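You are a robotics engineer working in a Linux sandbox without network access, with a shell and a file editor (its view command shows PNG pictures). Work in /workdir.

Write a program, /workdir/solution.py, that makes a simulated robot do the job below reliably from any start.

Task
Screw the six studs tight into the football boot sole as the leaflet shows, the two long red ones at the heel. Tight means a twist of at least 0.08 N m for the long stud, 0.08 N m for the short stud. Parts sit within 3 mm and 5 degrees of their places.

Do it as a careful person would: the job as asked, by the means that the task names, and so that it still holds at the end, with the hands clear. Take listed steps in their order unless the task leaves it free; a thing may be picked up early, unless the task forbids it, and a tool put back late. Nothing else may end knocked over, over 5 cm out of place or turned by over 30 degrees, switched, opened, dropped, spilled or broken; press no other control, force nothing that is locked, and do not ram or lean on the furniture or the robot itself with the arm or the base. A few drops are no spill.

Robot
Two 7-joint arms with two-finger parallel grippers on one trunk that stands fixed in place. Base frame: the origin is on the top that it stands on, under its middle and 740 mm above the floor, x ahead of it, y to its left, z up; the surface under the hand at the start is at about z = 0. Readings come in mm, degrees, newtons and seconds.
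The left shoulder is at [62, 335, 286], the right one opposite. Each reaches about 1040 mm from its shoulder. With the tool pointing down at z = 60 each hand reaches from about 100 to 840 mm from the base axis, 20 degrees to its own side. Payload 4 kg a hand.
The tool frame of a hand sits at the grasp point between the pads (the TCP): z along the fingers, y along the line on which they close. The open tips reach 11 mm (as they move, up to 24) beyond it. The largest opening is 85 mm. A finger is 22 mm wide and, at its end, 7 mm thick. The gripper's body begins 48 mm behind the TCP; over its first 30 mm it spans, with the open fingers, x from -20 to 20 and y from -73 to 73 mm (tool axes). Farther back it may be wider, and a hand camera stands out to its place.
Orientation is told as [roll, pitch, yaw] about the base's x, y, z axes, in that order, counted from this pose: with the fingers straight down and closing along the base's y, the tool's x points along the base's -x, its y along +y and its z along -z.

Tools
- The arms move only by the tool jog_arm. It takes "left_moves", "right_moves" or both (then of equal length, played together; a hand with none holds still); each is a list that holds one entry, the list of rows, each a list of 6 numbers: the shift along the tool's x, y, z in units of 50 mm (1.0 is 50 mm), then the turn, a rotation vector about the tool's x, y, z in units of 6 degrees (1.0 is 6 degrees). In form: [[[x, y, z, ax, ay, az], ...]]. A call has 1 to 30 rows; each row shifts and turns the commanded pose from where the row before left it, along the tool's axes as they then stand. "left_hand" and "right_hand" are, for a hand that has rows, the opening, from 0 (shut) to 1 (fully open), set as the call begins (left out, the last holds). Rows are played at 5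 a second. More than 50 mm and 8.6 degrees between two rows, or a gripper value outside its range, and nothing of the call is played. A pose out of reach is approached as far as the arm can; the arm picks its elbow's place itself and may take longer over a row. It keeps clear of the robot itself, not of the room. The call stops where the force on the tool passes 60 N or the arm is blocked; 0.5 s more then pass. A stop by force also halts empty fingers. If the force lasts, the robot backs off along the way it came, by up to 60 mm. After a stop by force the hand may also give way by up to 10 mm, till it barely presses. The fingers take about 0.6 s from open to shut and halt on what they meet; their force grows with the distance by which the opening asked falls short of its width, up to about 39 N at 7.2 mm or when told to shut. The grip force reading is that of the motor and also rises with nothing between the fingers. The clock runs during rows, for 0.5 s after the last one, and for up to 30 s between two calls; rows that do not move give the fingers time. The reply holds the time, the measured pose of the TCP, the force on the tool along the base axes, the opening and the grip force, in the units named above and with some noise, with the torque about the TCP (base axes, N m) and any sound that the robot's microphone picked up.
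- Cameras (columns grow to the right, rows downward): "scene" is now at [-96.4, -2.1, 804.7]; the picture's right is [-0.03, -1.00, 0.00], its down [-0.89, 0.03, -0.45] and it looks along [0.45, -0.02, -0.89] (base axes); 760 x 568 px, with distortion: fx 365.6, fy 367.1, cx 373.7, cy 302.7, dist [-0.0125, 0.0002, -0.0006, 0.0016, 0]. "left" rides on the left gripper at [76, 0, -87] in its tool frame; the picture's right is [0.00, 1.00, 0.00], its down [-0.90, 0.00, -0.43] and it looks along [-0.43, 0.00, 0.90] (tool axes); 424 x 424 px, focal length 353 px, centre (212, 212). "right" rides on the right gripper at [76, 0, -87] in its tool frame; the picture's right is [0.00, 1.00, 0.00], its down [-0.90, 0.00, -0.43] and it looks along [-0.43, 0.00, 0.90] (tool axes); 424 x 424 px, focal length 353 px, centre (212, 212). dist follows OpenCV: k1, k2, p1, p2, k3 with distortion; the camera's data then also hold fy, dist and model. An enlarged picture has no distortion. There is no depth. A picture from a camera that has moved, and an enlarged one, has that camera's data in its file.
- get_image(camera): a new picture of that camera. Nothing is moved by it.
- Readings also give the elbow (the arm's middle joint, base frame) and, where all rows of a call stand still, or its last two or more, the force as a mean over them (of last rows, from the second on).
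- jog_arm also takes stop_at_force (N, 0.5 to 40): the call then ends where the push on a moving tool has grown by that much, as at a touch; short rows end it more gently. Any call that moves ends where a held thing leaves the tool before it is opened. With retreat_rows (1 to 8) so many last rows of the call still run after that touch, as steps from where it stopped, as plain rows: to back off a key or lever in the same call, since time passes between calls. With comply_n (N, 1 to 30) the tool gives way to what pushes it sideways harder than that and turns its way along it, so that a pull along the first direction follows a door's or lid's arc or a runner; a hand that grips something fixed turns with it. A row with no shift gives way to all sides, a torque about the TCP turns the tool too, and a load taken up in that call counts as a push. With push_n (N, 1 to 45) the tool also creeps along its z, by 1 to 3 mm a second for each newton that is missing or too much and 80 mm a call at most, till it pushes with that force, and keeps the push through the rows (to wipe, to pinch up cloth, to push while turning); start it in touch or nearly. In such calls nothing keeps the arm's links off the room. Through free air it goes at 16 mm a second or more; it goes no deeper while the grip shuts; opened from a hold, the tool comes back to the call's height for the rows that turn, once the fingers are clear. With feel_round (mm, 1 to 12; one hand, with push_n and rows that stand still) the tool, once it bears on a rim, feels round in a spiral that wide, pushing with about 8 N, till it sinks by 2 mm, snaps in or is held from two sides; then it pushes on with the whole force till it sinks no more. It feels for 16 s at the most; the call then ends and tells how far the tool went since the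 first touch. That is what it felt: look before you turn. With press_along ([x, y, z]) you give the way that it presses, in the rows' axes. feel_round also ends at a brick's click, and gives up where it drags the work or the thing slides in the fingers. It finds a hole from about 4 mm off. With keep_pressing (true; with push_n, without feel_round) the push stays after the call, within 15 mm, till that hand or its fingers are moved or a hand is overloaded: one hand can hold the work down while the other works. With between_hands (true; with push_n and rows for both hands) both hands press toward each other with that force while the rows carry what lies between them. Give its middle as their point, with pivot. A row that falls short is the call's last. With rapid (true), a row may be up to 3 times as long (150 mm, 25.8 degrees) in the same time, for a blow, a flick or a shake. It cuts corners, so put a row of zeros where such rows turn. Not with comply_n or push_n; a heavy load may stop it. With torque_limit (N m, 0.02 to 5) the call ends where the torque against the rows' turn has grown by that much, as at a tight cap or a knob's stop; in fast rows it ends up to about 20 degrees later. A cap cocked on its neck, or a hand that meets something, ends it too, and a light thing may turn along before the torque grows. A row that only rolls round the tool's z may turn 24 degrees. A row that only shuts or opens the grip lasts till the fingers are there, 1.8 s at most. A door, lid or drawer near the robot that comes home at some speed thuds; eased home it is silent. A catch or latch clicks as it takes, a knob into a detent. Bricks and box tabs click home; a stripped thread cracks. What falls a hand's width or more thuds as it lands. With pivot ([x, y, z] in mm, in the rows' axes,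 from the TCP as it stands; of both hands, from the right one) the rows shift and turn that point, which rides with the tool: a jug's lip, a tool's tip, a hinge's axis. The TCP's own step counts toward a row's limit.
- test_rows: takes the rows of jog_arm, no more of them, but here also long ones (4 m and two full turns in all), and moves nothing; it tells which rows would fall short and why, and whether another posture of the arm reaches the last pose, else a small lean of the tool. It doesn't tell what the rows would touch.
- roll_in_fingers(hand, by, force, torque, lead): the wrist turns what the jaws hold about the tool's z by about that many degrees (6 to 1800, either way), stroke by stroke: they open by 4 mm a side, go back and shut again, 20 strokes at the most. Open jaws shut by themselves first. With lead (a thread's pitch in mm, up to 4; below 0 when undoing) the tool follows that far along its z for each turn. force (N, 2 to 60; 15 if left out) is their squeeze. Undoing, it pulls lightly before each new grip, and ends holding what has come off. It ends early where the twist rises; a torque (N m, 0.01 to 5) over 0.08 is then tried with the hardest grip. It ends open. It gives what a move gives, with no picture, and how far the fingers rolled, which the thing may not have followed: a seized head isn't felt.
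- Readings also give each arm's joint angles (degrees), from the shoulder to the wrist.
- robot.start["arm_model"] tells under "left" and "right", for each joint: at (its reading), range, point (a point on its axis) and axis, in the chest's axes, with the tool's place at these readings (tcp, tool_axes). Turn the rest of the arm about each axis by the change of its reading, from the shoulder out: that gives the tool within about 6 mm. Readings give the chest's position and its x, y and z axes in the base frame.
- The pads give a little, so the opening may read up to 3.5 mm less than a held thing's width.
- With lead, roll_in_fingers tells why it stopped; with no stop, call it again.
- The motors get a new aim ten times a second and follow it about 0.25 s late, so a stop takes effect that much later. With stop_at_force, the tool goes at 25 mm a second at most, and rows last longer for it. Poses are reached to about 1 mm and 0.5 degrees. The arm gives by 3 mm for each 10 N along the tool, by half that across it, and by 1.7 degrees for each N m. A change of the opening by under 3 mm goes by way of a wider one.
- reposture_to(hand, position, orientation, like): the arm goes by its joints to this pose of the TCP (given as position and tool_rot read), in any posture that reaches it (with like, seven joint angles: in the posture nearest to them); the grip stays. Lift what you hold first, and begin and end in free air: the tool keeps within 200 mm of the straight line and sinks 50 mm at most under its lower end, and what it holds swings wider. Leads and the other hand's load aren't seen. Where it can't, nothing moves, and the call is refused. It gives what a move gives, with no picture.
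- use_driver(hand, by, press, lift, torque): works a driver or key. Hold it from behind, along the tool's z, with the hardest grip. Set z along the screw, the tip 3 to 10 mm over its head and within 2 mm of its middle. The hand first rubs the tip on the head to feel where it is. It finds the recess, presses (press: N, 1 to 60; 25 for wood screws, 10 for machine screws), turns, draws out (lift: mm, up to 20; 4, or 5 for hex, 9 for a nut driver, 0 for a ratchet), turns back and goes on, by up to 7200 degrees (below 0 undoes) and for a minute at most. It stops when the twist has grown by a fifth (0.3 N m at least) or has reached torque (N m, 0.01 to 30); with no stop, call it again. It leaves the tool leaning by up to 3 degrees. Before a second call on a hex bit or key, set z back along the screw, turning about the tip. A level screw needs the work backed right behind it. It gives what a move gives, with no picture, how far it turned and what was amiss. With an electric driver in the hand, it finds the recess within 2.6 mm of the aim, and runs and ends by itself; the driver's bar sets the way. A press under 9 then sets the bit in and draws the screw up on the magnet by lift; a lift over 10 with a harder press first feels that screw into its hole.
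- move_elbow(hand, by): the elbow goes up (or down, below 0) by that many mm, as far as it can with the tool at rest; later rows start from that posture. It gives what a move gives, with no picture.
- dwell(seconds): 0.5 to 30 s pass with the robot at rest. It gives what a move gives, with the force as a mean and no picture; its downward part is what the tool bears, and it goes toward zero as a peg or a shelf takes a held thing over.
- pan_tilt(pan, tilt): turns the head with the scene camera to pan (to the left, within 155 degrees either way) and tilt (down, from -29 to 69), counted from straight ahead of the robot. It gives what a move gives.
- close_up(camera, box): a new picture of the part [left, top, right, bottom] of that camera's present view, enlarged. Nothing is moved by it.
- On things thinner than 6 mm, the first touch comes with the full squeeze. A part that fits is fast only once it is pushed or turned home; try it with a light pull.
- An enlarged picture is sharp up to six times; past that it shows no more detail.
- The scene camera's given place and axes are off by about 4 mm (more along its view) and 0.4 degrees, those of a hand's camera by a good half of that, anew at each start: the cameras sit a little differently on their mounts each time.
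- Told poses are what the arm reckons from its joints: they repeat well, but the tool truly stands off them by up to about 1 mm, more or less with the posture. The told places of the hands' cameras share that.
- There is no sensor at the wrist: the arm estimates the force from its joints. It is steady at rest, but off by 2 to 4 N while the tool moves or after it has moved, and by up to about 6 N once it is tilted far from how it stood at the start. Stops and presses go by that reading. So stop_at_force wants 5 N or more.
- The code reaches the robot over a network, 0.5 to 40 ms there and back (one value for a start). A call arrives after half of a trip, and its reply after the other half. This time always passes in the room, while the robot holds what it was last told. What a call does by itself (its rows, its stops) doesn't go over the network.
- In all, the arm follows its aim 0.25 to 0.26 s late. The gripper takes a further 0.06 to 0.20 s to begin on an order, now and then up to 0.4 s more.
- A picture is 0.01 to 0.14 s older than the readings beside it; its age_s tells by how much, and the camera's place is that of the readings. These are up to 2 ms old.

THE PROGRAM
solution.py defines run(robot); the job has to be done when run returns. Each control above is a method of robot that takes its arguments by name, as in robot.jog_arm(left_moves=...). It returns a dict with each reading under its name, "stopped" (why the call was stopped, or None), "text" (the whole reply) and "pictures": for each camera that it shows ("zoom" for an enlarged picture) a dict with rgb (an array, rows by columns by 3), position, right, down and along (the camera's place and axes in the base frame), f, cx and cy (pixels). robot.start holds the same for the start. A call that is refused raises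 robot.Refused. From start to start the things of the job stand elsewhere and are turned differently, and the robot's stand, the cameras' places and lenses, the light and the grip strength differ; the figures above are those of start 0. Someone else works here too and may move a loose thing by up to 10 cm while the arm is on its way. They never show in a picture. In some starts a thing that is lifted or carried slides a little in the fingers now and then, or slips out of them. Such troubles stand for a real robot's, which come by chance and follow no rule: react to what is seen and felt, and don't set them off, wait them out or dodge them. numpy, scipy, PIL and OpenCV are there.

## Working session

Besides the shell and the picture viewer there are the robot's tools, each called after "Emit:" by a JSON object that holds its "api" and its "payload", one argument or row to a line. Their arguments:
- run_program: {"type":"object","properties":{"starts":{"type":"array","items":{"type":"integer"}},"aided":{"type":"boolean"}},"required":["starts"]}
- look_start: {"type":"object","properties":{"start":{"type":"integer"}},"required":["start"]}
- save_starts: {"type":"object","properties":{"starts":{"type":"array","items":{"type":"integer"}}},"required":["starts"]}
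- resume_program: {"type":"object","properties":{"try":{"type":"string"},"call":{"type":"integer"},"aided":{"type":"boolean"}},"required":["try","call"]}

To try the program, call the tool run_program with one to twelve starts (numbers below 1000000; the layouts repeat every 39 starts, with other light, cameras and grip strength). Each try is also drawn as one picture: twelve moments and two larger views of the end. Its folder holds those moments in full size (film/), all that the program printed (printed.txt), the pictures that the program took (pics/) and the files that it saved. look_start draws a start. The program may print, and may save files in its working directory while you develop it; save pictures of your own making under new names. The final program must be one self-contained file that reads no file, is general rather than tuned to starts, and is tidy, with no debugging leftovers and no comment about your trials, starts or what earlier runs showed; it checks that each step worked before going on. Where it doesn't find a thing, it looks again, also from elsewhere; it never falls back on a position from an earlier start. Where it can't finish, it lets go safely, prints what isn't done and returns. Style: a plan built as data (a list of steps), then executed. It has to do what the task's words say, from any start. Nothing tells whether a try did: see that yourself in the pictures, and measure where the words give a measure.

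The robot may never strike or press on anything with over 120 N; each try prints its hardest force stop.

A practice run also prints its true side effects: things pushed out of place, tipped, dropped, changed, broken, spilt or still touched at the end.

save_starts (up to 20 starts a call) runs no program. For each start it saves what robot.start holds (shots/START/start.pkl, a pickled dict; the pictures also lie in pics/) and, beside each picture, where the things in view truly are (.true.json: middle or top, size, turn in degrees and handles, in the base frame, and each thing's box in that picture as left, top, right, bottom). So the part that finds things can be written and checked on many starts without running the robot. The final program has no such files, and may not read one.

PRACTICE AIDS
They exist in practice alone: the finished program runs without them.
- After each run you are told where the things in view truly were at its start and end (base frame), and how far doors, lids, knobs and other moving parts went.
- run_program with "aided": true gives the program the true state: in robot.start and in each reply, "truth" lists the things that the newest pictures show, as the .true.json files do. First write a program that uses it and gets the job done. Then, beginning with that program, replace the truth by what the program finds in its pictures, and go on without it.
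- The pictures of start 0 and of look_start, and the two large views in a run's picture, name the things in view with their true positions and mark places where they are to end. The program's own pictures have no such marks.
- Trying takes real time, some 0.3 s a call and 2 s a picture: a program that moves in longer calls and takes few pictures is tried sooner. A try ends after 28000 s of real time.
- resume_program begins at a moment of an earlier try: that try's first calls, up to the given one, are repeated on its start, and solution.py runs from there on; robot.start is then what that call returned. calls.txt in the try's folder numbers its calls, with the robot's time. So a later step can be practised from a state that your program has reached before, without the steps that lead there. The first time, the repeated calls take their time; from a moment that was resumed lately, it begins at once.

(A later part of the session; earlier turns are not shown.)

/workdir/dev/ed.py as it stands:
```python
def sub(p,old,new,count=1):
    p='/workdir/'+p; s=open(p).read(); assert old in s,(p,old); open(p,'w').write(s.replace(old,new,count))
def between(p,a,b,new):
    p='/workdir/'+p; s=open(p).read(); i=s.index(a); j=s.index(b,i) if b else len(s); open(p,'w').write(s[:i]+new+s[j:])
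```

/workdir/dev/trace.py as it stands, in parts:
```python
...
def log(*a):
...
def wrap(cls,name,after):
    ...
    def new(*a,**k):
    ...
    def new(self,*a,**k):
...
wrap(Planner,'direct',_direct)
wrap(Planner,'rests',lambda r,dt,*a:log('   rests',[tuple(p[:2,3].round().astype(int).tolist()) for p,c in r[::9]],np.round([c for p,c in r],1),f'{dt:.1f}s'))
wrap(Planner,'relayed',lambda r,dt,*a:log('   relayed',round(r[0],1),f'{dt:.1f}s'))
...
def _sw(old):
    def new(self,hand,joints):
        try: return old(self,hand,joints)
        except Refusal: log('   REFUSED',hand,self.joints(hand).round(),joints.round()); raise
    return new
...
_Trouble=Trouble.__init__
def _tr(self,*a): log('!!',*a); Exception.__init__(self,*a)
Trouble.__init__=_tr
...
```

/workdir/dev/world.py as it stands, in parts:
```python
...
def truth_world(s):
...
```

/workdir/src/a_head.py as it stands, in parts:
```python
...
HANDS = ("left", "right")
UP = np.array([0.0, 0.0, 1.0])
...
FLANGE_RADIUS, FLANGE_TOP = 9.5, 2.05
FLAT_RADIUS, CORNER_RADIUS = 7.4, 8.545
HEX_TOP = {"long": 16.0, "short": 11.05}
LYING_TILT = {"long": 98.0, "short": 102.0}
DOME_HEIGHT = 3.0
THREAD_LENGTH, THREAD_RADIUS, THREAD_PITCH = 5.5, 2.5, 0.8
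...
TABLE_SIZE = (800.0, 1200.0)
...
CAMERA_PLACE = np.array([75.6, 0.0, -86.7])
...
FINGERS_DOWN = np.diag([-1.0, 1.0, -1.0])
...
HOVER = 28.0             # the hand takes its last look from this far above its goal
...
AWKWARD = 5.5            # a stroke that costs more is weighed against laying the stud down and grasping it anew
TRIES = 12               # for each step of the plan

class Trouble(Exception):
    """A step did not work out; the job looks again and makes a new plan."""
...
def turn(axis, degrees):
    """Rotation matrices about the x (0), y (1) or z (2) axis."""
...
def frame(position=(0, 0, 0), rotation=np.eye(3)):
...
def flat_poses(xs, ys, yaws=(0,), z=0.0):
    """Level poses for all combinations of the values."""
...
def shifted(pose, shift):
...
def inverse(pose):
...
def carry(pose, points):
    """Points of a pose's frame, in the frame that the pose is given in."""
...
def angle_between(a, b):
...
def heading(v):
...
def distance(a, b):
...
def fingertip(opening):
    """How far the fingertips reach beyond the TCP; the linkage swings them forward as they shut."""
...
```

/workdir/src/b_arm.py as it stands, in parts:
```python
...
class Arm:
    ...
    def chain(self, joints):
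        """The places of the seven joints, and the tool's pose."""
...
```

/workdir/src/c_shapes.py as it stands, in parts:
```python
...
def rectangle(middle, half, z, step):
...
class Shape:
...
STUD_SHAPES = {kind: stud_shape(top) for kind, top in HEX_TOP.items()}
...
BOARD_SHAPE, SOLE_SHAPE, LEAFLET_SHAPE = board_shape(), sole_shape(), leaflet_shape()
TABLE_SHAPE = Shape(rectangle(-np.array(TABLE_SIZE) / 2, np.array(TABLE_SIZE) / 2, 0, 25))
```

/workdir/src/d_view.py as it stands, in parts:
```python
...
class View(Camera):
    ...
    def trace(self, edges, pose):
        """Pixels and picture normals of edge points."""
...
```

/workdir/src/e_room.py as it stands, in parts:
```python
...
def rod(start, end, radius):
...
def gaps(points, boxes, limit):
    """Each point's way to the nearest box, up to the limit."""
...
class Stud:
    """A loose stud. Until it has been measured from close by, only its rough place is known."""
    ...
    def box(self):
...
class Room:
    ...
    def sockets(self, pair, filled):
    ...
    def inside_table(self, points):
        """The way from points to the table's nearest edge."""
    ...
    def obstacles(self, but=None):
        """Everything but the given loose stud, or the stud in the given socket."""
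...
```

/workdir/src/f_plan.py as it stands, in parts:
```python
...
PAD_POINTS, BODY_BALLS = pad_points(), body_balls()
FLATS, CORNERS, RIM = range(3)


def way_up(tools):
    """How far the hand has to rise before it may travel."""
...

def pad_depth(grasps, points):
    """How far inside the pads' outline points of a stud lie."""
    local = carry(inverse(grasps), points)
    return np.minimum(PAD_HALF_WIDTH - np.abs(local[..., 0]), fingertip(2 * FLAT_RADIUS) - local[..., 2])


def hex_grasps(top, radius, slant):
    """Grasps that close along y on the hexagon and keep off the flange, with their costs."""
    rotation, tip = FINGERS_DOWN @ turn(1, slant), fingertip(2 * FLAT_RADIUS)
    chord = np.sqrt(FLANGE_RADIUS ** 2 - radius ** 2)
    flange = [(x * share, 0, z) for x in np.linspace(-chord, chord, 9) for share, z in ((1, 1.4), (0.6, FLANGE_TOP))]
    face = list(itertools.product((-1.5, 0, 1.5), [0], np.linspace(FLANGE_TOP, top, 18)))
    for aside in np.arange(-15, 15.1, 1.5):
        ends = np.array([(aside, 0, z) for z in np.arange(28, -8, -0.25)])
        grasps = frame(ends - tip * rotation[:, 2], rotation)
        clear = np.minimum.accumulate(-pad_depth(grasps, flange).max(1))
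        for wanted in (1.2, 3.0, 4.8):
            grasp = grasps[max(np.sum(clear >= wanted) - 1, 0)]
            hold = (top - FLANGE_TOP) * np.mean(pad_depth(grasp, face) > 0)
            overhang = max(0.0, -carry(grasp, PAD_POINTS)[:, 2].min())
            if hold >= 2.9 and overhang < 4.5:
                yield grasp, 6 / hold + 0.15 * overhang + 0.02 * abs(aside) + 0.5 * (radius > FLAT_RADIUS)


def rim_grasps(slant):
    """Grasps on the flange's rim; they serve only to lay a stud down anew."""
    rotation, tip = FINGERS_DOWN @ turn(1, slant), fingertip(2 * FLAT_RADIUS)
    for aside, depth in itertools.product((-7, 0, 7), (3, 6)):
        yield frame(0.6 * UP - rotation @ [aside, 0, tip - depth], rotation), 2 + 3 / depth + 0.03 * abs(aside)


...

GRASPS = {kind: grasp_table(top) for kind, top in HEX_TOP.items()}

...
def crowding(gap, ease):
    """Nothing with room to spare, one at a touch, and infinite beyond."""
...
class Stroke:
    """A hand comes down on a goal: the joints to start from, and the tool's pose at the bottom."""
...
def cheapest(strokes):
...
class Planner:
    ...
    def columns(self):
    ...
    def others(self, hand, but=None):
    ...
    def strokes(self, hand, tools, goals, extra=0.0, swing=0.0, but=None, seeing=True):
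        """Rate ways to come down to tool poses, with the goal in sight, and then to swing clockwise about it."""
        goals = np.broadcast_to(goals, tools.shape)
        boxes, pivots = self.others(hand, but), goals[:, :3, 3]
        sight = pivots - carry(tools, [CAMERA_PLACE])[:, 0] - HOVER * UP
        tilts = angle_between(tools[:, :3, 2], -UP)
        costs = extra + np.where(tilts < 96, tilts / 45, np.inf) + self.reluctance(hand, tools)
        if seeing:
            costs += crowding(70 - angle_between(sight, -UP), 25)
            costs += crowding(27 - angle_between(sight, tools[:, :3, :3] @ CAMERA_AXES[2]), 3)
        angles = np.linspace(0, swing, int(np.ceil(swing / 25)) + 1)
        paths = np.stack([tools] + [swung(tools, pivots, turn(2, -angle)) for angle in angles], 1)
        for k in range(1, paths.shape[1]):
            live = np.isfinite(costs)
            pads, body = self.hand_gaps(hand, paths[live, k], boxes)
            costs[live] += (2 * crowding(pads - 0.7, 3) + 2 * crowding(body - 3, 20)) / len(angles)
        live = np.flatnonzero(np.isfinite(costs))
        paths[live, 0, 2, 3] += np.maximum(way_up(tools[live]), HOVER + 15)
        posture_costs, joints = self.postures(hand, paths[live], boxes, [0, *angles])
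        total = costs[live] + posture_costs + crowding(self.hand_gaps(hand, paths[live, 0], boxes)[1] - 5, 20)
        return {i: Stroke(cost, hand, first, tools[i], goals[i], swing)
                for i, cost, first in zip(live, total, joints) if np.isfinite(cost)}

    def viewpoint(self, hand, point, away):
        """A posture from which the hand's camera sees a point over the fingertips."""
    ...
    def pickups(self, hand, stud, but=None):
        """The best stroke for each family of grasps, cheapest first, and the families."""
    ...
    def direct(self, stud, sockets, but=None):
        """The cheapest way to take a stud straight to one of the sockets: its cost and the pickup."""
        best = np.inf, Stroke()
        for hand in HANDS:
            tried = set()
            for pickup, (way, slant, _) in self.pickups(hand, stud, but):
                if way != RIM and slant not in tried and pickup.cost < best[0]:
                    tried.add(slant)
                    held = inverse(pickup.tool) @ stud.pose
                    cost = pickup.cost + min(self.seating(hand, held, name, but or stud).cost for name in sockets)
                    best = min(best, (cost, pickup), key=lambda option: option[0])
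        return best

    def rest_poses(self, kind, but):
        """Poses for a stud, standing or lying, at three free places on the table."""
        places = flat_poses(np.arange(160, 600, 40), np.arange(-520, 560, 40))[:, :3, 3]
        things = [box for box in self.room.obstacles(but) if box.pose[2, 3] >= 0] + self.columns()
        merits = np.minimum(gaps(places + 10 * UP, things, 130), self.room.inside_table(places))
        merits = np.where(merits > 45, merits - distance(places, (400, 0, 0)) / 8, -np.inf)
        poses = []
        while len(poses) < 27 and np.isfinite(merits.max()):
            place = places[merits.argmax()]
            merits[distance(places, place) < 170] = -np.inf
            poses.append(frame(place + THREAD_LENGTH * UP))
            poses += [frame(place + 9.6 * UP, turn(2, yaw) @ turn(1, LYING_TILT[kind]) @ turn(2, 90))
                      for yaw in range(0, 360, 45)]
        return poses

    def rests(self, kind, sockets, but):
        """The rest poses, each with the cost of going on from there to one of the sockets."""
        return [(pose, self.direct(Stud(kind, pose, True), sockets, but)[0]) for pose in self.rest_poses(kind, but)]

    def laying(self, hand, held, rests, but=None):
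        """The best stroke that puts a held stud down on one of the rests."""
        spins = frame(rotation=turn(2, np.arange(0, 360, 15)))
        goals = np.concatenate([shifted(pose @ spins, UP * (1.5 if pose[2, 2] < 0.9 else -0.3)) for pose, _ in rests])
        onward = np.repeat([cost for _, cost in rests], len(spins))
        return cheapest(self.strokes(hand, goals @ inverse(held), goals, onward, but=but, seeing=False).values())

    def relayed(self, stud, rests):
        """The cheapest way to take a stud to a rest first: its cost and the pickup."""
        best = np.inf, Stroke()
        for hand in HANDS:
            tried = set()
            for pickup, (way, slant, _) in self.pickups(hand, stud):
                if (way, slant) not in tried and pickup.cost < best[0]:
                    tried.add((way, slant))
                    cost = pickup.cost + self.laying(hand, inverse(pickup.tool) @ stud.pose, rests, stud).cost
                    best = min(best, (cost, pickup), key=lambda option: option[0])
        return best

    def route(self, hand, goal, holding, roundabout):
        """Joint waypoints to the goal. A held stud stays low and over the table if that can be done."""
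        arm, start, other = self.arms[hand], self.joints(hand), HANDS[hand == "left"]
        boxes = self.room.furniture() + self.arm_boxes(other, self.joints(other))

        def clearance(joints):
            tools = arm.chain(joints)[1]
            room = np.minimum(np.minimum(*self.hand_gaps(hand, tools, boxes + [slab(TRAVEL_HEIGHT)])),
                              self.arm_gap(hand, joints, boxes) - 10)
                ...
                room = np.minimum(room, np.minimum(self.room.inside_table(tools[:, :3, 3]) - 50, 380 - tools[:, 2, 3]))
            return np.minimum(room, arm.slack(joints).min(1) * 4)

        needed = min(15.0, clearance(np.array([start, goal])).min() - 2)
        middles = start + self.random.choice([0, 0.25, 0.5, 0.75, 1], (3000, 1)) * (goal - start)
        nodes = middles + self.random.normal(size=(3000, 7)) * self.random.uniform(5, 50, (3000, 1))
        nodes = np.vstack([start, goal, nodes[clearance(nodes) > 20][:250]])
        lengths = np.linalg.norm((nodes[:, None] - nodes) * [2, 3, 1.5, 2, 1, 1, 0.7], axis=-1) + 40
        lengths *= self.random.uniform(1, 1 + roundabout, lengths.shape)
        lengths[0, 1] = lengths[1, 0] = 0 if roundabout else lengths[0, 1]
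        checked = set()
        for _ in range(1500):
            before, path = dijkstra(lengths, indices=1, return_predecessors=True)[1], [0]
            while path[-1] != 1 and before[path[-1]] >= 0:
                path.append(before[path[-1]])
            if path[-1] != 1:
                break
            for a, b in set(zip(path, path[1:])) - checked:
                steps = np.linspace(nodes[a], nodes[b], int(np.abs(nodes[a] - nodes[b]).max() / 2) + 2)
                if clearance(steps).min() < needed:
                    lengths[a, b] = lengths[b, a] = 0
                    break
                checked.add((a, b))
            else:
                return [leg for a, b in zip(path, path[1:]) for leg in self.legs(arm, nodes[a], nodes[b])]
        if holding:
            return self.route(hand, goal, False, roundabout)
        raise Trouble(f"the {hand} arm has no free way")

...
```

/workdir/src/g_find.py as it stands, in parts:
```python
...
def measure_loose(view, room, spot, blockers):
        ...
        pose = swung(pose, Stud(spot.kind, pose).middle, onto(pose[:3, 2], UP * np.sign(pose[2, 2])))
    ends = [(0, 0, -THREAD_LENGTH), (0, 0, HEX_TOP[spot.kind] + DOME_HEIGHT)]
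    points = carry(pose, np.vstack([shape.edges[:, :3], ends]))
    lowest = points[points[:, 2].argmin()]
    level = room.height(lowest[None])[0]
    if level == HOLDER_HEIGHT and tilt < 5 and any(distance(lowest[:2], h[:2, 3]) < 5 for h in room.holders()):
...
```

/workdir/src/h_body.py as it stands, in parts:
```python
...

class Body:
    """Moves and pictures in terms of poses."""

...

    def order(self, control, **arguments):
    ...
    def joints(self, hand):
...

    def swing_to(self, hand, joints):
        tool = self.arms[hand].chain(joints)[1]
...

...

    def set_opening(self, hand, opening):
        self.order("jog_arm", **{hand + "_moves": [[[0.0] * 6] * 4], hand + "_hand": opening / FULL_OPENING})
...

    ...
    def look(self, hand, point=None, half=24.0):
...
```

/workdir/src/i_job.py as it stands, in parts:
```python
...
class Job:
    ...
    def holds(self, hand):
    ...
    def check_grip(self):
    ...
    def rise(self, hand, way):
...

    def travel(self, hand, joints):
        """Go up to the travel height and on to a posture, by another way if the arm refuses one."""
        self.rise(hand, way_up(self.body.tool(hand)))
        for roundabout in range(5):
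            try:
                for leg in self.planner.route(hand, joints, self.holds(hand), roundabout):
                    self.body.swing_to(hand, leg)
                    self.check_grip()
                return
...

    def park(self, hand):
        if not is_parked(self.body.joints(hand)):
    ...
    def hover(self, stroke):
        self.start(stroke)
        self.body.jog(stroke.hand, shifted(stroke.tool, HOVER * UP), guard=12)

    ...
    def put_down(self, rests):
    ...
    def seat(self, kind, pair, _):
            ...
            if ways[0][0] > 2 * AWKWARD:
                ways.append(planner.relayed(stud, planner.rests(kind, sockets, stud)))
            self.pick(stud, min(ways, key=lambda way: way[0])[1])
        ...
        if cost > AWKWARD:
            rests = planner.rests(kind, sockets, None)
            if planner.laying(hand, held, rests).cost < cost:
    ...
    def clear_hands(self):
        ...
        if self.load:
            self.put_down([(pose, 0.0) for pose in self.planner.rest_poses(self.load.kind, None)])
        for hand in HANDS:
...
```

View /workdir/pics/m.png

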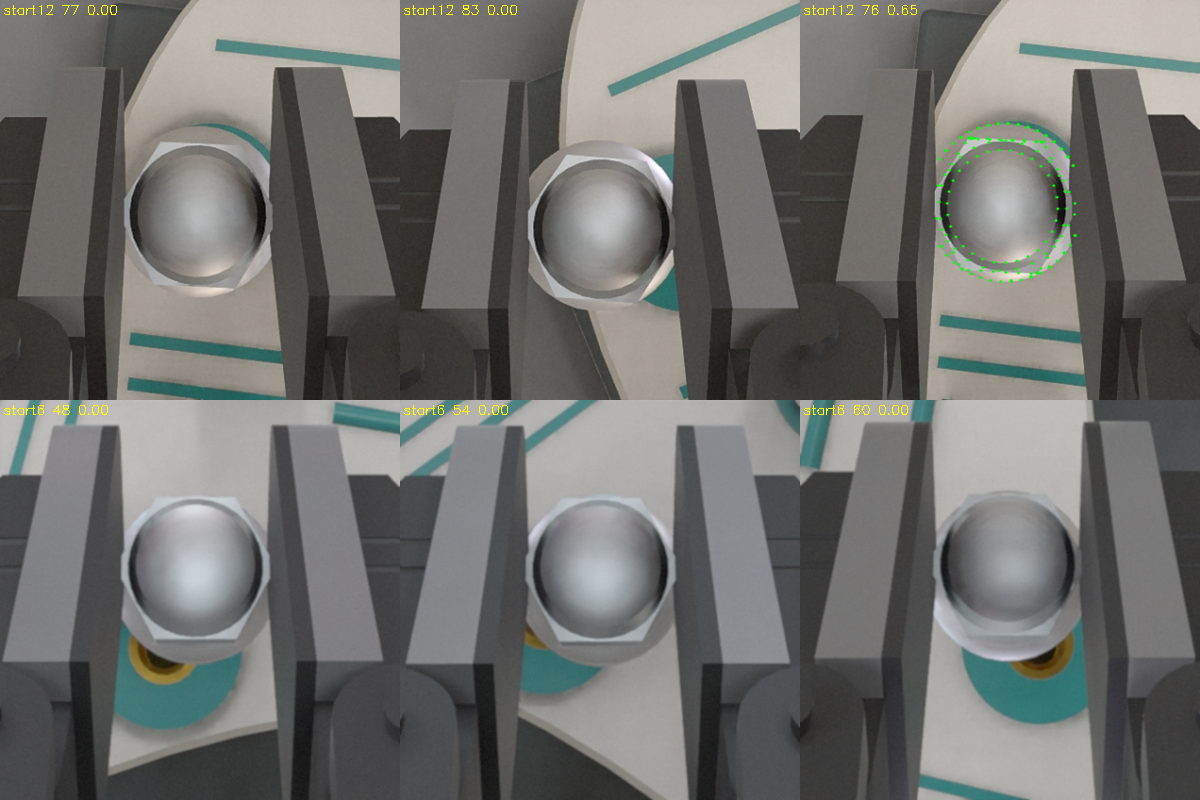

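```bash
cd /workdir && cp -r src /tmp/src_015 && cat > /tmp/e1.py <<'E'
exec(open('/workdir/dev/ed.py').read())
# grasp quality
between('src/f_plan.py','def hex_grasps(','def rim_grasps(','''def hex_grasps(top, radius, slant):
    """Grasps that close along y on the hexagon and keep off the flange, with their costs.

    The pads must reach well past the middle of the flats, and further still past the corners, or they ride up.
    """
    rotation, tip = FINGERS_DOWN @ turn(1, slant), fingertip(2 * FLAT_RADIUS)
    chord, spare = np.sqrt(FLANGE_RADIUS ** 2 - radius ** 2), 1.0 if radius > FLAT_RADIUS else 0.0
    flange = [(x * share, 0, z) for x in np.linspace(-chord, chord, 9) for share, z in ((1, 1.4), (0.6, FLANGE_TOP))]
    middle = np.outer(np.linspace(FLANGE_TOP, top, 24), UP)
    for aside in np.arange(-15, 15.1, 1.0):
        ends = np.array([(aside, 0, z) for z in np.arange(28, -8, -0.25)])
        grasps = frame(ends - tip * rotation[:, 2], rotation)
        clear = np.minimum.accumulate(-pad_depth(grasps, flange).max(1))
        for wanted in (1.2, 3.0, 4.8):
            grasp = grasps[max(np.sum(clear >= wanted) - 1, 0)]
            hold = (top - FLANGE_TOP) * np.mean(np.clip((pad_depth(grasp, middle) - spare) / 4, 0, 1))
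            overhang = max(0.0, -carry(grasp, PAD_POINTS)[:, 2].min())
            if hold >= 1.3 and overhang < 4.5:
                yield grasp, 6 / hold + 0.15 * overhang + 0.02 * abs(aside) + 0.3 * spare


''')
# look pose
sub('src/f_plan.py','''def pad_depth(''','''def hovering(tools):
    """Where the hand takes its last look. With the camera on top it stands back, or its load would hide the goal."""
    return shifted(tools, HOVER * UP - 60 * tools[..., 2, :1].clip(0, 0.8) * tools[..., :3, 2])


def pad_depth(''')
sub('src/f_plan.py','''        sight = pivots - carry(tools, [CAMERA_PLACE])[:, 0] - HOVER * UP
''','''        hovers = hovering(tools)
        sight = pivots - carry(hovers, [CAMERA_PLACE])[:, 0]
''')
sub('src/f_plan.py','paths = np.stack([tools] + [swung','paths = np.stack([hovers] + [swung')
sub('src/f_plan.py','paths[live, 0, 2, 3] += np.maximum(way_up(tools[live]), HOVER + 15)','paths[live, 0, 2, 3] += np.maximum(way_up(hovers[live]), 0)')
sub('src/i_job.py','shifted(stroke.tool, HOVER * UP), guard=12','hovering(stroke.tool), guard=12')
# rests
between('src/f_plan.py','    def rest_poses(','    def laying(','''    def rest_poses(self, kind, but):
        """Poses for a stud, standing, leaning on its thread or lying, at some free places on the table."""
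        places = flat_poses(np.arange(160, 600, 40), np.arange(-520, 560, 40))[:, :3, 3]
        things = [box for box in self.room.obstacles(but) if box.pose[2, 3] >= 0] + self.columns()
        merits = np.minimum(gaps(places + 10 * UP, things, 130), self.room.inside_table(places))
        merits = np.where(merits > 45, merits - distance(places, (400, 0, 0)) / 8, -np.inf)
        poses = []
        for _ in range(4):
            if np.isfinite(merits.max()):
                place = places[merits.argmax()]
                merits[distance(places, place) < 150] = -np.inf
                poses.append(frame(place + THREAD_LENGTH * UP))
                poses += [frame(place + height * UP, turn(2, yaw) @ turn(1, tilt) @ turn(2, 90))
                          for tilt, height in ((LEANING_TILT, 5.9), (LYING_TILT[kind], 9.6))
                          for yaw in range(0, 360, 45)]
        return poses

    def rests(self, kind, sockets, but):
        """The rest poses, each with the cost of going on from there to one of the sockets."""
        return [(pose, self.direct(Stud(kind, pose, True), sockets, but)[0] if pose[2, 2] > 0 else 2 * AWKWARD)
                for pose in self.rest_poses(kind, but)]

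''')
sub('src/f_plan.py','UP * (1.5 if pose[2, 2] < 0.9 else -0.3)','UP * (1.0 if pose[2, 2] < 0.9 else -0.3)')
sub('src/a_head.py','LYING_TILT = {"long": 98.0, "short": 102.0}','LEANING_TILT, LYING_TILT = 38.0, {"long": 98.0, "short": 102.0}')
# halving instead of roundabout
sub('src/f_plan.py','def route(self, hand, goal, holding, roundabout):','def route(self, hand, goal, holding):')
sub('src/f_plan.py','''        lengths *= self.random.uniform(1, 1 + roundabout, lengths.shape)
        lengths[0, 1] = lengths[1, 0] = 0 if roundabout else lengths[0, 1]
''','')
sub('src/f_plan.py','self.route(hand, goal, False, roundabout)','self.route(hand, goal, False)')
between('src/i_job.py','    def travel(','    def park(','''    def travel(self, hand, joints):
        """Go up to the travel height and on to a posture."""
        self.rise(hand, way_up(self.body.tool(hand)))
        for leg in self.planner.route(hand, joints, self.holds(hand)):
            self.body.swing_to(hand, leg)
            self.check_grip()

''')
between('src/h_body.py','    def swing_to(','    def set_opening(','''    def swing_to(self, hand, joints, halvings=4):
        """Move by the joints. A move that the arm refuses is made in two halves."""
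        tool = self.arms[hand].chain(joints)[1]
        with warnings.catch_warnings():
            warnings.simplefilter("ignore")
            angles = Rotation.from_matrix(tool[:3, :3] @ FINGERS_DOWN).as_euler("xyz", degrees=True)
        try:
            reply = self.order("reposture_to", hand=hand, position=tool[:3, 3].tolist(), orientation=angles.tolist(),
                               like=joints.tolist())
        except Refusal:
            if not halvings:
                raise
            self.swing_to(hand, (self.joints(hand) + joints) / 2, halvings - 1)
            return self.swing_to(hand, joints, halvings - 1)
        if reply["stopped"] or distance(self.tool(hand)[:3, 3], tool[:3, 3]) > 15:
            raise Trouble(f"the {hand} arm did not arrive: {reply['stopped']}")

    def jog(self, hand, *poses, step=15.0, guard=None):
        """Move the tool through poses, in steps of at most that many mm, and let it settle at the last one."""
        for way in (poses, poses[-1:]):
            rows = jog_rows(self.tool(hand), way, step) + [[0.0] * 6] * 2
            limits = {"stop_at_force": guard} if guard else {}
            for first in range(0, len(rows), 30):
                reply = self.order("jog_arm", **{hand + "_moves": [rows[first:first + 30]]}, **limits)
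                if reply["stopped"]:
                    raise Trouble(f"the {hand} hand was stopped: {reply['stopped']}")
            miss = inverse(self.tool(hand)) @ poses[-1]
            if distance(miss[:3, 3], 0) < 4 and np.trace(miss[:3, :3]) > 2.995:
                return
        raise Trouble(f"the {hand} hand fell short")

''')
sub('src/h_body.py','''class Body:
''','''def jog_rows(at, poses, step):
    """The rows of jog_arm that lead from one pose through the others."""
    rows = []
    for pose in poses:
        change = inverse(at) @ pose
        spin = Rotation.from_matrix(change[:3, :3]).as_rotvec(degrees=True)
        count = int(max(distance(change[:3, 3], 0) / step, distance(spin, 0) / 8)) + 1
        for i in range(count):
            done = Rotation.from_rotvec(spin * i / count, degrees=True).as_matrix()
            rows.append(np.r_[change[:3, 3] @ done / count / 50, spin / count / 6].tolist())
        at = pose
    return rows


class Body:
''')
sub('dev/trace.py','''    def new(self,hand,joints):
        try: return old(self,hand,joints)
        except Refusal: log('   REFUSED',hand,self.joints(hand).round(),joints.round()); raise''','''    def new(self,hand,joints,*a):
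        try: return old(self,hand,joints,*a)
        except Refusal: log('   REFUSED',hand,self.joints(hand).round(),joints.round()); raise''')
sub('dev/trace.py',"def _tr(self,*a): log('!!',*a);","def _tr(self,*a): log('..' if 'was refused' in str(a) else '!!',*a);")
sub('dev/trace.py',"for p,c in r[::9]],np.round([c for p,c in r],1)","for p,c in r[::17]],np.round([c for p,c in r if p[2,2]>0],1)")
E
python3 /tmp/e1.py && cat > /tmp/t1.py <<'E'
exec(open('/workdir/dev/world.py').read())
def desc(st,stud):
    if st.hand is None: return '-'
    G=inverse(st.tool)@stud.pose
    return f"{st.hand[0]} {st.cost:.1f} G{G[:3,3].round(1)} sl {np.degrees(np.arctan2(G[0,2],-G[2,2])):.0f} sp {heading(inverse(G)[:3,1])%60:.0f} tt {angle_between(st.tool[:3,2],-UP):.0f}"
print({k:len(v[0]) for k,v in GRASPS.items()})
for s in map(int,sys.argv[1:]):
    room,P,J,d=truth_world(s)
    for stud in list(room.studs):
        tilt=angle_between(stud.pose[:3,2],UP)
        if tilt<5: continue
        socks=['heel 1','heel 2'] if stud.kind=='long' else ['toe 1','toe 2']
        t0=time.time(); a=P.direct(stud,socks); t1=time.time(); R=P.rests(stud.kind,socks,stud); t2=time.time(); b=P.relayed(stud,R); t3=time.time()
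        lay=P.laying(b[1].hand,inverse(b[1].tool)@stud.pose,R,stud) if b[1].hand else None
        print(s,stud.kind,stud.pose[:3,3].round(),f'tilt {tilt:.0f} | D {a[0]:.1f}',desc(a[1],stud),f'| R {b[0]:.1f}',desc(b[1],stud),'->',lay and f'{angle_between(lay.goal[:3,2],UP):.0f} {lay.cost:.1f}',f'| {t1-t0:.1f} {t2-t1:.1f} {t3-t2:.1f}',flush=True)
E
python3 /tmp/t1.py 1 6 15 23 33
```

```text
{'long': 29052, 'short': 17730}
1 long [ 380. -326.   19.] tilt 98 | D 9.5 l 4.3 G[-14.7   0.   22.8] sl 85 sp 0 tt 13 | R 9.4 r 3.4 G[-14.6   0.   19.2] sl 95 sp 0 tt 3 -> 38 6.1 | 0.4 95.0 1.8
1 short [282. 301.  10.] tilt 102 | D inf - | R 11.2 r 3.9 G[-14.7   0.   18.8] sl 100 sp 0 tt 2 -> 38 7.3 | 0.3 90.4 2.2
6 short [ 304. -115.   19.] tilt 102 | D inf - | R 15.8 r 3.7 G[ 0.6  0.  18.4] sl -100 sp 60 tt 2 -> 102 12.1 | 0.1 79.3 1.7
6 short [233. 482.  16.] tilt 51 | D 6.6 l 4.4 G[-13.9   0.   27. ] sl 50 sp 30 tt 23 | R 9.8 l 4.2 G[-13.9   0.   26.9] sl 55 sp 30 tt 24 -> 0 5.5 | 1.0 79.0 2.6
15 short [ 252. -322.   14.] tilt 180 | D inf - | R 20.8 r 8.1 G[-6.4  0.  18.3] sl -110 sp 60 tt 70 -> 102 12.6 | 0.1 69.9 0.5
23 short [254. 647.  14.] tilt 180 | D inf - | R inf - -> None | 0.1 70.7 0.3
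23 short [ 184. -295.   10.] tilt 102 | D inf - | R 17.1 l 4.9 G[ 7.6 -0.  18.3] sl -110 sp 60 tt 8 -> 102 12.2 | 0.1 69.6 0.4
Still running in the background as job /tmp/bash_jobs.1000/66a219005674 (pid 3940).
```

```bash
cd /workdir && kill -- -$(cat /tmp/bash_jobs.1000/66a219005674/pid); cat > /tmp/e2.py <<'E'
exec(open('/workdir/dev/ed.py').read())
between('src/f_plan.py','    def rest_poses(','    def laying(','''    def rests(self, kind, but=None):
        """Poses for a stud at free places on the table, each with the likely cost of going on from there.

        It may stand, lean on its thread or lie; from lying it will have to be laid down once more.
        """
        places = flat_poses(np.arange(160, 600, 40), np.arange(-520, 560, 40))[:, :3, 3]
        things = [box for box in self.room.obstacles(but) if box.pose[2, 3] >= 0] + self.columns()
        room = np.minimum(gaps(places + 10 * UP, things, 130), self.room.inside_table(places))
        costs = 2 * crowding(room - 40, 90) + (distance(places, (400, 0, 0)) / 300) ** 2
        ways = [(0, THREAD_LENGTH - 0.3, [0], 3.0), (LEANING_TILT, 7.0, range(0, 360, 45), 4.0),
                (LYING_TILT[kind], 10.6, range(0, 360, 45), 10.0)]
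        rests = []
        for _ in range(5):
            place, cost = places[costs.argmin()], costs.min()
            costs[distance(places, place) < 130] = np.inf
            rests += [(frame(place + height * UP, turn(2, yaw) @ turn(1, tilt)), cost + onward)
                      for tilt, height, yaws, onward in ways for yaw in yaws]
        return rests

''')
sub('src/f_plan.py','''        goals = np.concatenate([shifted(pose @ spins, UP * (1.0 if pose[2, 2] < 0.9 else -0.3)) for pose, _ in rests])
''','''        goals = np.concatenate([pose @ spins for pose, _ in rests])
''')
sub('src/i_job.py','planner.rests(kind, sockets, stud)','planner.rests(kind, stud)')
sub('src/i_job.py','planner.rests(kind, sockets, None)','planner.rests(kind)')
sub('src/i_job.py','self.put_down([(pose, 0.0) for pose in self.planner.rest_poses(self.load.kind, None)])','self.put_down(self.planner.rests(self.load.kind))')
import re
s=open('/workdir/dev/trace.py').read(); s='\n'.join(l for l in s.split('\n') if "wrap(Planner,'rests'" not in l); open('/workdir/dev/trace.py','w').write(s)
E
python3 /tmp/e2.py; sed -i 's/R=P.rests(stud.kind,socks,stud)/R=P.rests(stud.kind,stud)/' /tmp/t1.py; cat > /tmp/t2.py <<'E'
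exec(open('/tmp/t1.py').read().split("print({k")[0])
for s in map(int,sys.argv[1:]):
  room,P,J,d=truth_world(s); print(room.corner,[b[:2,3] for b in room.boards])
  for stud in room.studs:
    if stud.pose[2,2]>-.9: continue
    R=P.rests(stud.kind,stud); print(stud.kind,stud.pose[:3,3])
    for h in HANDS:
        tried=set()
        for st,(way,sl,az) in P.pickups(h,stud):
            if (way,sl) in tried: continue
            tried.add((way,sl)); lay=P.laying(h,inverse(st.tool)@stud.pose,R,stud)
            print(way,sl,desc(st,stud),'lay',round(lay.cost,1),lay.hand and round(angle_between(lay.goal[:3,2],UP)))
E
timeout 400 python3 /tmp/t2.py 15 23 33
```

```text
[743.34 446.99   0.03] [array([ 296., -463.])]
short [ 252.   -322.     14.05]
2 180 l 3.9 G[ 0.   0.  17.9] sl 180 sp 30 tt 0 lay inf None
2 -170 l 4.1 G[ 0.1  0.  17.9] sl -170 sp 0 tt 10 lay inf None
2 170 l 4.1 G[-0.1  0.  17.9] sl 170 sp 60 tt 10 lay inf None
2 -160 l 4.3 G[ 0.2  0.  17.9] sl -160 sp 0 tt 20 lay inf None
2 160 l 4.4 G[-0.2  0.  17.9] sl 160 sp 30 tt 20 lay inf None
2 -150 l 4.8 G[ 0.3  0.  18. ] sl -150 sp 0 tt 30 lay inf None
2 150 l 5.0 G[-0.3  0.  18. ] sl 150 sp 30 tt 30 lay inf None
2 -140 l 5.1 G[-6.6  0.  18. ] sl -140 sp 30 tt 40 lay inf None
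2 -130 l 5.3 G[-6.5  0.  18.1] sl -130 sp 30 tt 50 lay inf None
2 140 l 5.5 G[ 6.6  0.  18. ] sl 140 sp 30 tt 40 lay inf None
2 -120 l 5.7 G[-6.5  0.  18.2] sl -120 sp 30 tt 60 lay inf None
2 -110 l 9.7 G[-6.4  0.  18.3] sl -110 sp 0 tt 70 lay 12.4 102
2 160 r 3.7 G[-0.2  0.  17.9] sl 160 sp 60 tt 20 lay inf None
2 -160 r 4.1 G[ 0.2  0.  17.9] sl -160 sp 30 tt 20 lay inf None
2 150 r 4.2 G[-0.3  0.  18. ] sl 150 sp 60 tt 30 lay inf None
2 -150 r 4.3 G[ 0.3  0.  18. ] sl -150 sp 30 tt 30 lay inf None
2 -140 r 4.5 G[-6.6  0.  18. ] sl -140 sp 0 tt 40 lay inf None
2 140 r 4.7 G[ 6.6  0.  18. ] sl 140 sp 60 tt 40 lay inf None
2 -130 r 4.8 G[-6.5  0.  18.1] sl -130 sp 0 tt 50 lay inf None
2 -120 r 5.0 G[-6.5  0.  18.2] sl -120 sp 30 tt 60 lay inf None
2 -110 r 8.1 G[-6.4  0.  18.3] sl -110 sp 60 tt 70 lay 12.1 102
[646.78 738.38  -0.01] [array([224., 507.]), array([ 198., -152.])]
short [254.   647.    14.05]
2 160 l 3.9 G[-0.2  0.  17.9] sl 160 sp 60 tt 20 lay inf None
2 170 l 3.9 G[-0.1  0.  17.9] sl 170 sp 60 tt 10 lay inf None
2 -160 l 4.0 G[ 0.2  0.  17.9] sl -160 sp 0 tt 20 lay inf None
2 -150 l 4.4 G[ 0.3  0.  18. ] sl -150 sp 0 tt 30 lay inf None
2 150 l 4.4 G[-0.3  0.  18. ] sl 150 sp 60 tt 30 lay inf None
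2 -170 l 4.6 G[ 0.1  0.  17.9] sl -170 sp 30 tt 10 lay inf None
2 -140 l 4.7 G[-6.6  0.  18. ] sl -140 sp 0 tt 40 lay inf None
2 140 l 5.1 G[ 6.6  0.  18. ] sl 140 sp 60 tt 40 lay inf None
2 180 l 5.3 G[ 0.   0.  17.9] sl 180 sp 60 tt 0 lay inf None
2 -130 l 6.2 G[-6.5  0.  18.1] sl -130 sp 0 tt 50 lay inf None
2 -120 l 7.5 G[-6.5  0.  18.2] sl -120 sp 60 tt 60 lay inf None
[733.88 688.29  -0.02] [array([371., 475.]), array([ 295., -189.])]
long [222. 542.  19.]
2 160 l 3.7 G[-0.2  0.  17.9] sl 160 sp 60 tt 20 lay inf None
2 170 l 3.8 G[-0.1  0.  17.9] sl 170 sp 30 tt 10 lay inf None
2 -170 l 4.0 G[ 0.1  0.  17.9] sl -170 sp 30 tt 10 lay inf None
2 -160 l 4.1 G[ 0.2  0.  17.9] sl -160 sp 0 tt 20 lay inf None
2 150 l 4.1 G[-0.3  0.  18. ] sl 150 sp 60 tt 30 lay inf None
2 -150 l 4.1 G[ 0.3  0.  18. ] sl -150 sp 0 tt 30 lay inf None
2 -140 l 4.4 G[ 0.4  0.  18. ] sl -140 sp 0 tt 40 lay inf None
2 -130 l 4.5 G[ 0.5  0.  18.1] sl -130 sp 30 tt 50 lay inf None
2 180 l 4.6 G[ 0.   0.  17.9] sl 180 sp 30 tt 0 lay inf None
2 140 l 5.2 G[-0.4  0.  18. ] sl 140 sp 30 tt 40 lay inf None
2 -120 l 5.3 G[ 0.5  0.  18.2] sl -120 sp 30 tt 60 lay 13.6 98
2 -140 r 5.2 G[ 0.4  0.  18. ] sl -140 sp 60 tt 40 lay inf None
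2 -130 r 5.5 G[ 0.5  0.  18.1] sl -130 sp 60 tt 50 lay inf None
2 140 r 5.9 G[-0.4  0.  18. ] sl 140 sp 60 tt 40 lay inf None
2 -120 r 6.3 G[ 0.5  0.  18.2] sl -120 sp 60 tt 60 lay 13.8 98
```

```bash
cd /workdir && cat > /tmp/e3.py <<'E'
exec(open('/workdir/dev/ed.py').read())
between('src/f_plan.py','    def rests(','    def laying(','''    def rests(self, kind, but=None):
        """Poses in which to let go of a stud at free places on the table, each with the cost of going on from there."""
        places = flat_poses(np.arange(160, 600, 40), np.arange(-520, 560, 40))[:, :3, 3]
        things = [box for box in self.room.obstacles(but) if box.pose[2, 3] >= 0] + self.columns()
        room = np.minimum(gaps(places + 10 * UP, things, 130), self.room.inside_table(places))
        costs = 2 * crowding(room - 40, 90) + (distance(places, (400, 0, 0)) / 300) ** 2
        rests = []
        for _ in range(4):
            place, cost = places[costs.argmin()], costs.min()
            costs[distance(places, place) < 130] = np.inf
            for (tilt, onward), drop in itertools.product(REST_COSTS.items(), (0.5, 5.0)):
                height = drop - lowest_point(kind, frame(rotation=turn(1, tilt)))[2]
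                rests += [(frame(place + height * UP, turn(2, yaw) @ turn(1, tilt)), cost + onward + 0.4 * drop)
                          for yaw in range(0, 360, 45 if tilt % 180 else 360)]
        return rests

''')
sub('src/a_head.py','LEANING_TILT, LYING_TILT = 38.0, {"long": 98.0, "short": 102.0}\n','')
sub('src/a_head.py','''TRIES = 12 ''','''REST_COSTS = {0: 3.0, 38: 4.0, 112: 10.0, 180: 20.0}    # by a stud's tilt: upright, leaning, lying and upside down
TRIES = 12 ''')
sub('src/c_shapes.py','''TABLE_SHAPE = Shape(rectangle(-np.array(TABLE_SIZE) / 2, np.array(TABLE_SIZE) / 2, 0, 25))
''','''TABLE_SHAPE = Shape(rectangle(-np.array(TABLE_SIZE) / 2, np.array(TABLE_SIZE) / 2, 0, 25))


def lowest_point(kind, pose):
    ends = [(0, 0, -THREAD_LENGTH), (0, 0, HEX_TOP[kind] + DOME_HEIGHT)]
    points = carry(pose, np.vstack([STUD_SHAPES[kind].edges[:, :3], ends]))
    return points[points[:, 2].argmin()]
''')
sub('src/g_find.py','''    ends = [(0, 0, -THREAD_LENGTH), (0, 0, HEX_TOP[spot.kind] + DOME_HEIGHT)]
    points = carry(pose, np.vstack([shape.edges[:, :3], ends]))
    lowest = points[points[:, 2].argmin()]
''','''    lowest = lowest_point(spot.kind, pose)
''')
between('src/f_plan.py','def rim_grasps(','GRASPS = {','''def rim_grasp(slant, aside):
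    """A grasp on the flange's rim, with its cost; it serves only to lay a stud down anew."""
    rotation, tip = FINGERS_DOWN @ turn(1, slant), fingertip(2 * FLAT_RADIUS)
    yield frame(0.6 * UP - rotation @ [aside, 0, tip - 4.5], rotation), 3 + 0.05 * abs(aside)


def grasp_table(top):
    """The tool's poses in the stud's frame, their costs and their families, which differ in the approach."""
    rows = []
    for slant in [*range(-170, -100, 10), *range(-100, 100, 5), *range(100, 181, 10)]:
        choices = [(range(0, 360, 60), hex_grasps(top, FLAT_RADIUS, slant)),
                   (range(30, 360, 60), hex_grasps(top, CORNER_RADIUS, slant))]
        choices += [(range(0, 360, 30), rim_grasp(slant, aside)) for aside in (-6, 0, 6) if slant % 10 == 0]
        for way, (azimuths, grasps) in enumerate(choices):
            rows += [(frame(rotation=turn(2, azimuth)) @ grasp, cost, (way, slant, azimuth))
                     for grasp, cost in grasps for azimuth in azimuths]
    return [np.array(column) for column in zip(*rows)]


''')
sub('src/f_plan.py','FLATS, CORNERS, RIM = range(3)\n','RIM = 2    # grasps of this way and higher are on the flange; the lower ones are on the flats and the corners\n')
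sub('src/f_plan.py','if way != RIM and slant not in tried and pickup.cost < best[0]:','if way < RIM and slant not in tried and pickup.cost + 0.5 < best[0]:')
sub('src/f_plan.py','if (way, slant) not in tried and pickup.cost < best[0]:','if (way, slant) not in tried and pickup.cost + REST_COSTS[0] + 1 < best[0]:')
sub('src/f_plan.py','np.arange(0, 360, 15)))\n        goals = np.conc','np.arange(0, 360, 20)))\n        goals = np.conc')
E
python3 /tmp/e3.py; timeout 500 python3 /tmp/t1.py 1 6 15 23 33 24
```

```text
{'long': 26316, 'short': 14994}
1 long [ 380. -326.   19.] tilt 98 | D 9.5 l 4.3 G[-14.7   0.   22.8] sl 85 sp 0 tt 13 | R 10.1 r 3.4 G[-14.6   0.   19.2] sl 95 sp 0 tt 3 -> 38 6.8 | 0.3 0.0 2.9
1 short [282. 301.  10.] tilt 102 | D inf - | R 10.9 r 3.9 G[-14.7   0.   18.8] sl 100 sp 0 tt 2 -> 38 7.0 | 0.2 0.0 3.2
6 short [ 304. -115.   19.] tilt 102 | D inf - | R 13.8 r 4.5 G[-6.6  0.  19.9] sl 100 sp 0 tt 2 -> 38 9.3 | 0.1 0.0 4.2
6 short [233. 482.  16.] tilt 51 | D 6.6 l 4.4 G[-13.9   0.   27. ] sl 50 sp 30 tt 23 | R 9.8 l 4.2 G[13.9  0.  26.9] sl -55 sp 30 tt 24 -> 38 5.6 | 0.7 0.0 2.0
15 short [ 252. -322.   14.] tilt 180 | D inf - | R 17.3 r 5.6 G[-5.5  0.  19.7] sl -120 sp 30 tt 60 -> 112 11.7 | 0.1 0.0 3.1
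23 short [254. 647.  14.] tilt 180 | D inf - | R 17.8 l 4.7 G[-6.2  0.  19.4] sl 160 sp 60 tt 20 -> 112 13.1 | 0.1 0.0 1.8
23 short [ 184. -295.   10.] tilt 102 | D inf - | R 16.4 l 4.9 G[ 0.6  0.  19.8] sl -110 sp 60 tt 8 -> 112 11.4 | 0.1 0.0 1.3
33 long [222. 542.  19.] tilt 180 | D inf - | R 17.0 l 5.0 G[ 0.5  0.  19.6] sl -130 sp 30 tt 50 -> 112 11.9 | 0.1 0.0 3.4
33 short [ 437. -117.   10.] tilt 102 | D inf - | R 11.1 r 3.8 G[-14.7   0.   18.8] sl 100 sp 0 tt 2 -> 38 7.2 | 0.3 0.0 5.9
24 long [ 326. -250.   19.] tilt 94 | D 9.3 r 6.7 G[ 0.3  0.  29.5] sl -40 sp 60 tt 54 | R 12.1 r 6.7 G[ 0.3  0.  29.5] sl -40 sp 60 tt 54 -> 0 5.4 | 0.5 0.0 5.3
24 short [227. -59.  10.] tilt 102 | D inf - | R 10.7 r 3.5 G[-14.7   0.   18.8] sl 100 sp 0 tt 2 -> 38 7.1 | 0.3 0.0 5.7
24 short [ 291. -347.   10.] tilt 102 | D inf - | R 16.1 r 4.4 G[ 6.5  0.  19.7] sl -120 sp 60 tt 18 -> 112 11.7 | 0.1 0.0 2.6
```

```bash
cd /workdir && cat > dev/complete.py <<'E'
exec(open('/tmp/t1.py').read().split("print({k")[0]) if os.path.exists('/tmp/t1.py') else 0
E
cat > dev/complete.py <<'E'
exec(open('/workdir/dev/world.py').read())
def desc(st,stud):
    if st.hand is None: return '-'
    G=inverse(st.tool)@stud.pose
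    return f"{st.hand[0]} {st.cost:.1f} G{G[:3,3].round(1)} sl {np.degrees(np.arctan2(G[0,2],-G[2,2])):.0f} sp {heading(inverse(G)[:3,1])%60:.0f} tt {angle_between(st.tool[:3,2],-UP):.0f}"
def random_stud(room,old,rng,tilt=None):
    kind=old.kind
    while True:
        t=tilt if tilt is not None else rng.choice([36,102 if kind=='short' else 98,102 if kind=='short' else 98,180,0])
        R=turn(2,rng.uniform(0,360))@turn(1,t)@turn(2,90 if 90<t<110 else rng.uniform(0,60))
        a=rng.uniform(0,6.3); p=old.pose[:3,3]+rng.uniform(20,100)*np.array([np.cos(a),np.sin(a),0]); p[2]=0
        h=room.height(p[None])[0]
        if h>10: continue
        P=frame(p,R); P[2,3]=h-lowest_point(kind,frame(rotation=R))[2]
        pts=carry(P,STUD_SHAPES[kind].edges[:,:3])
        if gaps(pts,room.obstacles(old)+[rod(np.array([0,s*335,0.]),np.array([0,s*335,300.]),56) for s in (1,-1)],5).min()<-0.3 or room.inside_table(p)<25: continue
        if np.ptp(room.height(pts))>0: continue
        return Stud(kind,P,True)
if __name__=='__main__':
  bad=[]
  for s in map(int,sys.argv[2:]):
    room,P,J,d=truth_world(s); rng=np.random.default_rng(s)
    orig=list(room.studs)
    for k in range(int(sys.argv[1])):
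        old=orig[rng.integers(len(orig))]; stud=random_stud(room,old,rng); room.studs=[x for x in orig if x is not old]+[stud]
        socks=['heel 1','heel 2'] if stud.kind=='long' else ['toe 1']
        vp=cheapest(P.viewpoint(h,stud.middle,250) for h in HANDS).cost
        a=P.direct(stud,socks); b=(np.inf,Stroke())
        if a[0]>11: b=P.relayed(stud,P.rests(stud.kind,stud))
        ok=np.isfinite(min(a[0],b[0]))
        print('OK ' if ok and np.isfinite(vp) else 'BAD',s,stud.kind,stud.pose[:3,3].round(),f'tilt {angle_between(stud.pose[:3,2],UP):.0f} az {heading(stud.pose[:3,2]):.0f} vp {vp:.1f} D {a[0]:.1f} R {b[0]:.1f}',desc(min(a,b,key=lambda w:w[0])[1],stud),'' if ok else [len(P.pickups(h,stud)) for h in HANDS],flush=True)
        if not ok: pickle.dump((s,[(x.kind,x.pose) for x in room.studs]),open(f'/tmp/bad_{s}_{k}.pkl','wb'))
        room.studs=orig
E
rm -f /tmp/bad_*; (OMP_NUM_THREADS=1 timeout 560 python3 dev/complete.py 6 $(seq 0 2 38) > /tmp/c0.txt 2>&1 &) ; OMP_NUM_THREADS=1 timeout 560 python3 dev/complete.py 6 $(seq 1 2 38) > /tmp/c1.txt 2>&1; sleep 10; cat /tmp/c0.txt /tmp/c1.txt | cut -c1-3 | sort | uniq -c; grep -h -v '^OK' /tmp/c0.txt /tmp/c1.txt
```

```text
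     17 BAD
    217 OK 
BAD 0 short [  96. -312.    6.] tilt 0 az 0 vp 7.3 D inf R inf - [0, 0]
BAD 4 short [161. -85.  10.] tilt 102 az -71 vp 0.8 D inf R inf - [0, 0]
BAD 6 short [270. -79.  10.] tilt 102 az 124 vp 0.8 D inf R inf - [0, 0]
BAD 6 short [205. 475.  19.] tilt 102 az -87 vp 0.9 D inf R inf - [0, 0]
BAD 8 short [ 129. -347.   10.] tilt 102 az -138 vp 1.5 D inf R inf - [0, 0]
BAD 8 short [151. 335.  10.] tilt 102 az 48 vp 1.1 D inf R inf - [0, 0]
BAD 22 short [493. 474.  10.] tilt 102 az 72 vp 1.0 D inf R inf - [0, 0]
BAD 22 short [ 157. -354.   10.] tilt 102 az -55 vp 1.1 D inf R inf - [0, 0]
BAD 22 short [277. 316.  10.] tilt 102 az -147 vp 1.1 D inf R inf - [0, 0]
BAD 24 short [119. 379.  10.] tilt 102 az 146 vp 1.2 D inf R inf - [0, 0]
BAD 34 long [ 284. -302.   10.] tilt 98 az 170 vp 1.1 D inf R inf - [0, 0]
BAD 38 long [163. 540.  10.] tilt 98 az 90 vp 0.9 D inf R inf - [0, 0]
BAD 38 short [286. 518.  19.] tilt 102 az 70 vp 0.8 D inf R inf - [0, 0]
BAD 11 short [  84. -329.    6.] tilt 36 az -76 vp 8.1 D inf R inf - [0, 0]
BAD 11 short [ 137. -343.   10.] tilt 102 az 127 vp 1.2 D inf R inf - [0, 0]
BAD 31 short [247. -58.  10.] tilt 102 az 37 vp 0.8 D inf R inf - [0, 0]
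BAD 33 short [387. 398.  19.] tilt 102 az 89 vp 0.8 D inf R inf - [0, 0]
```

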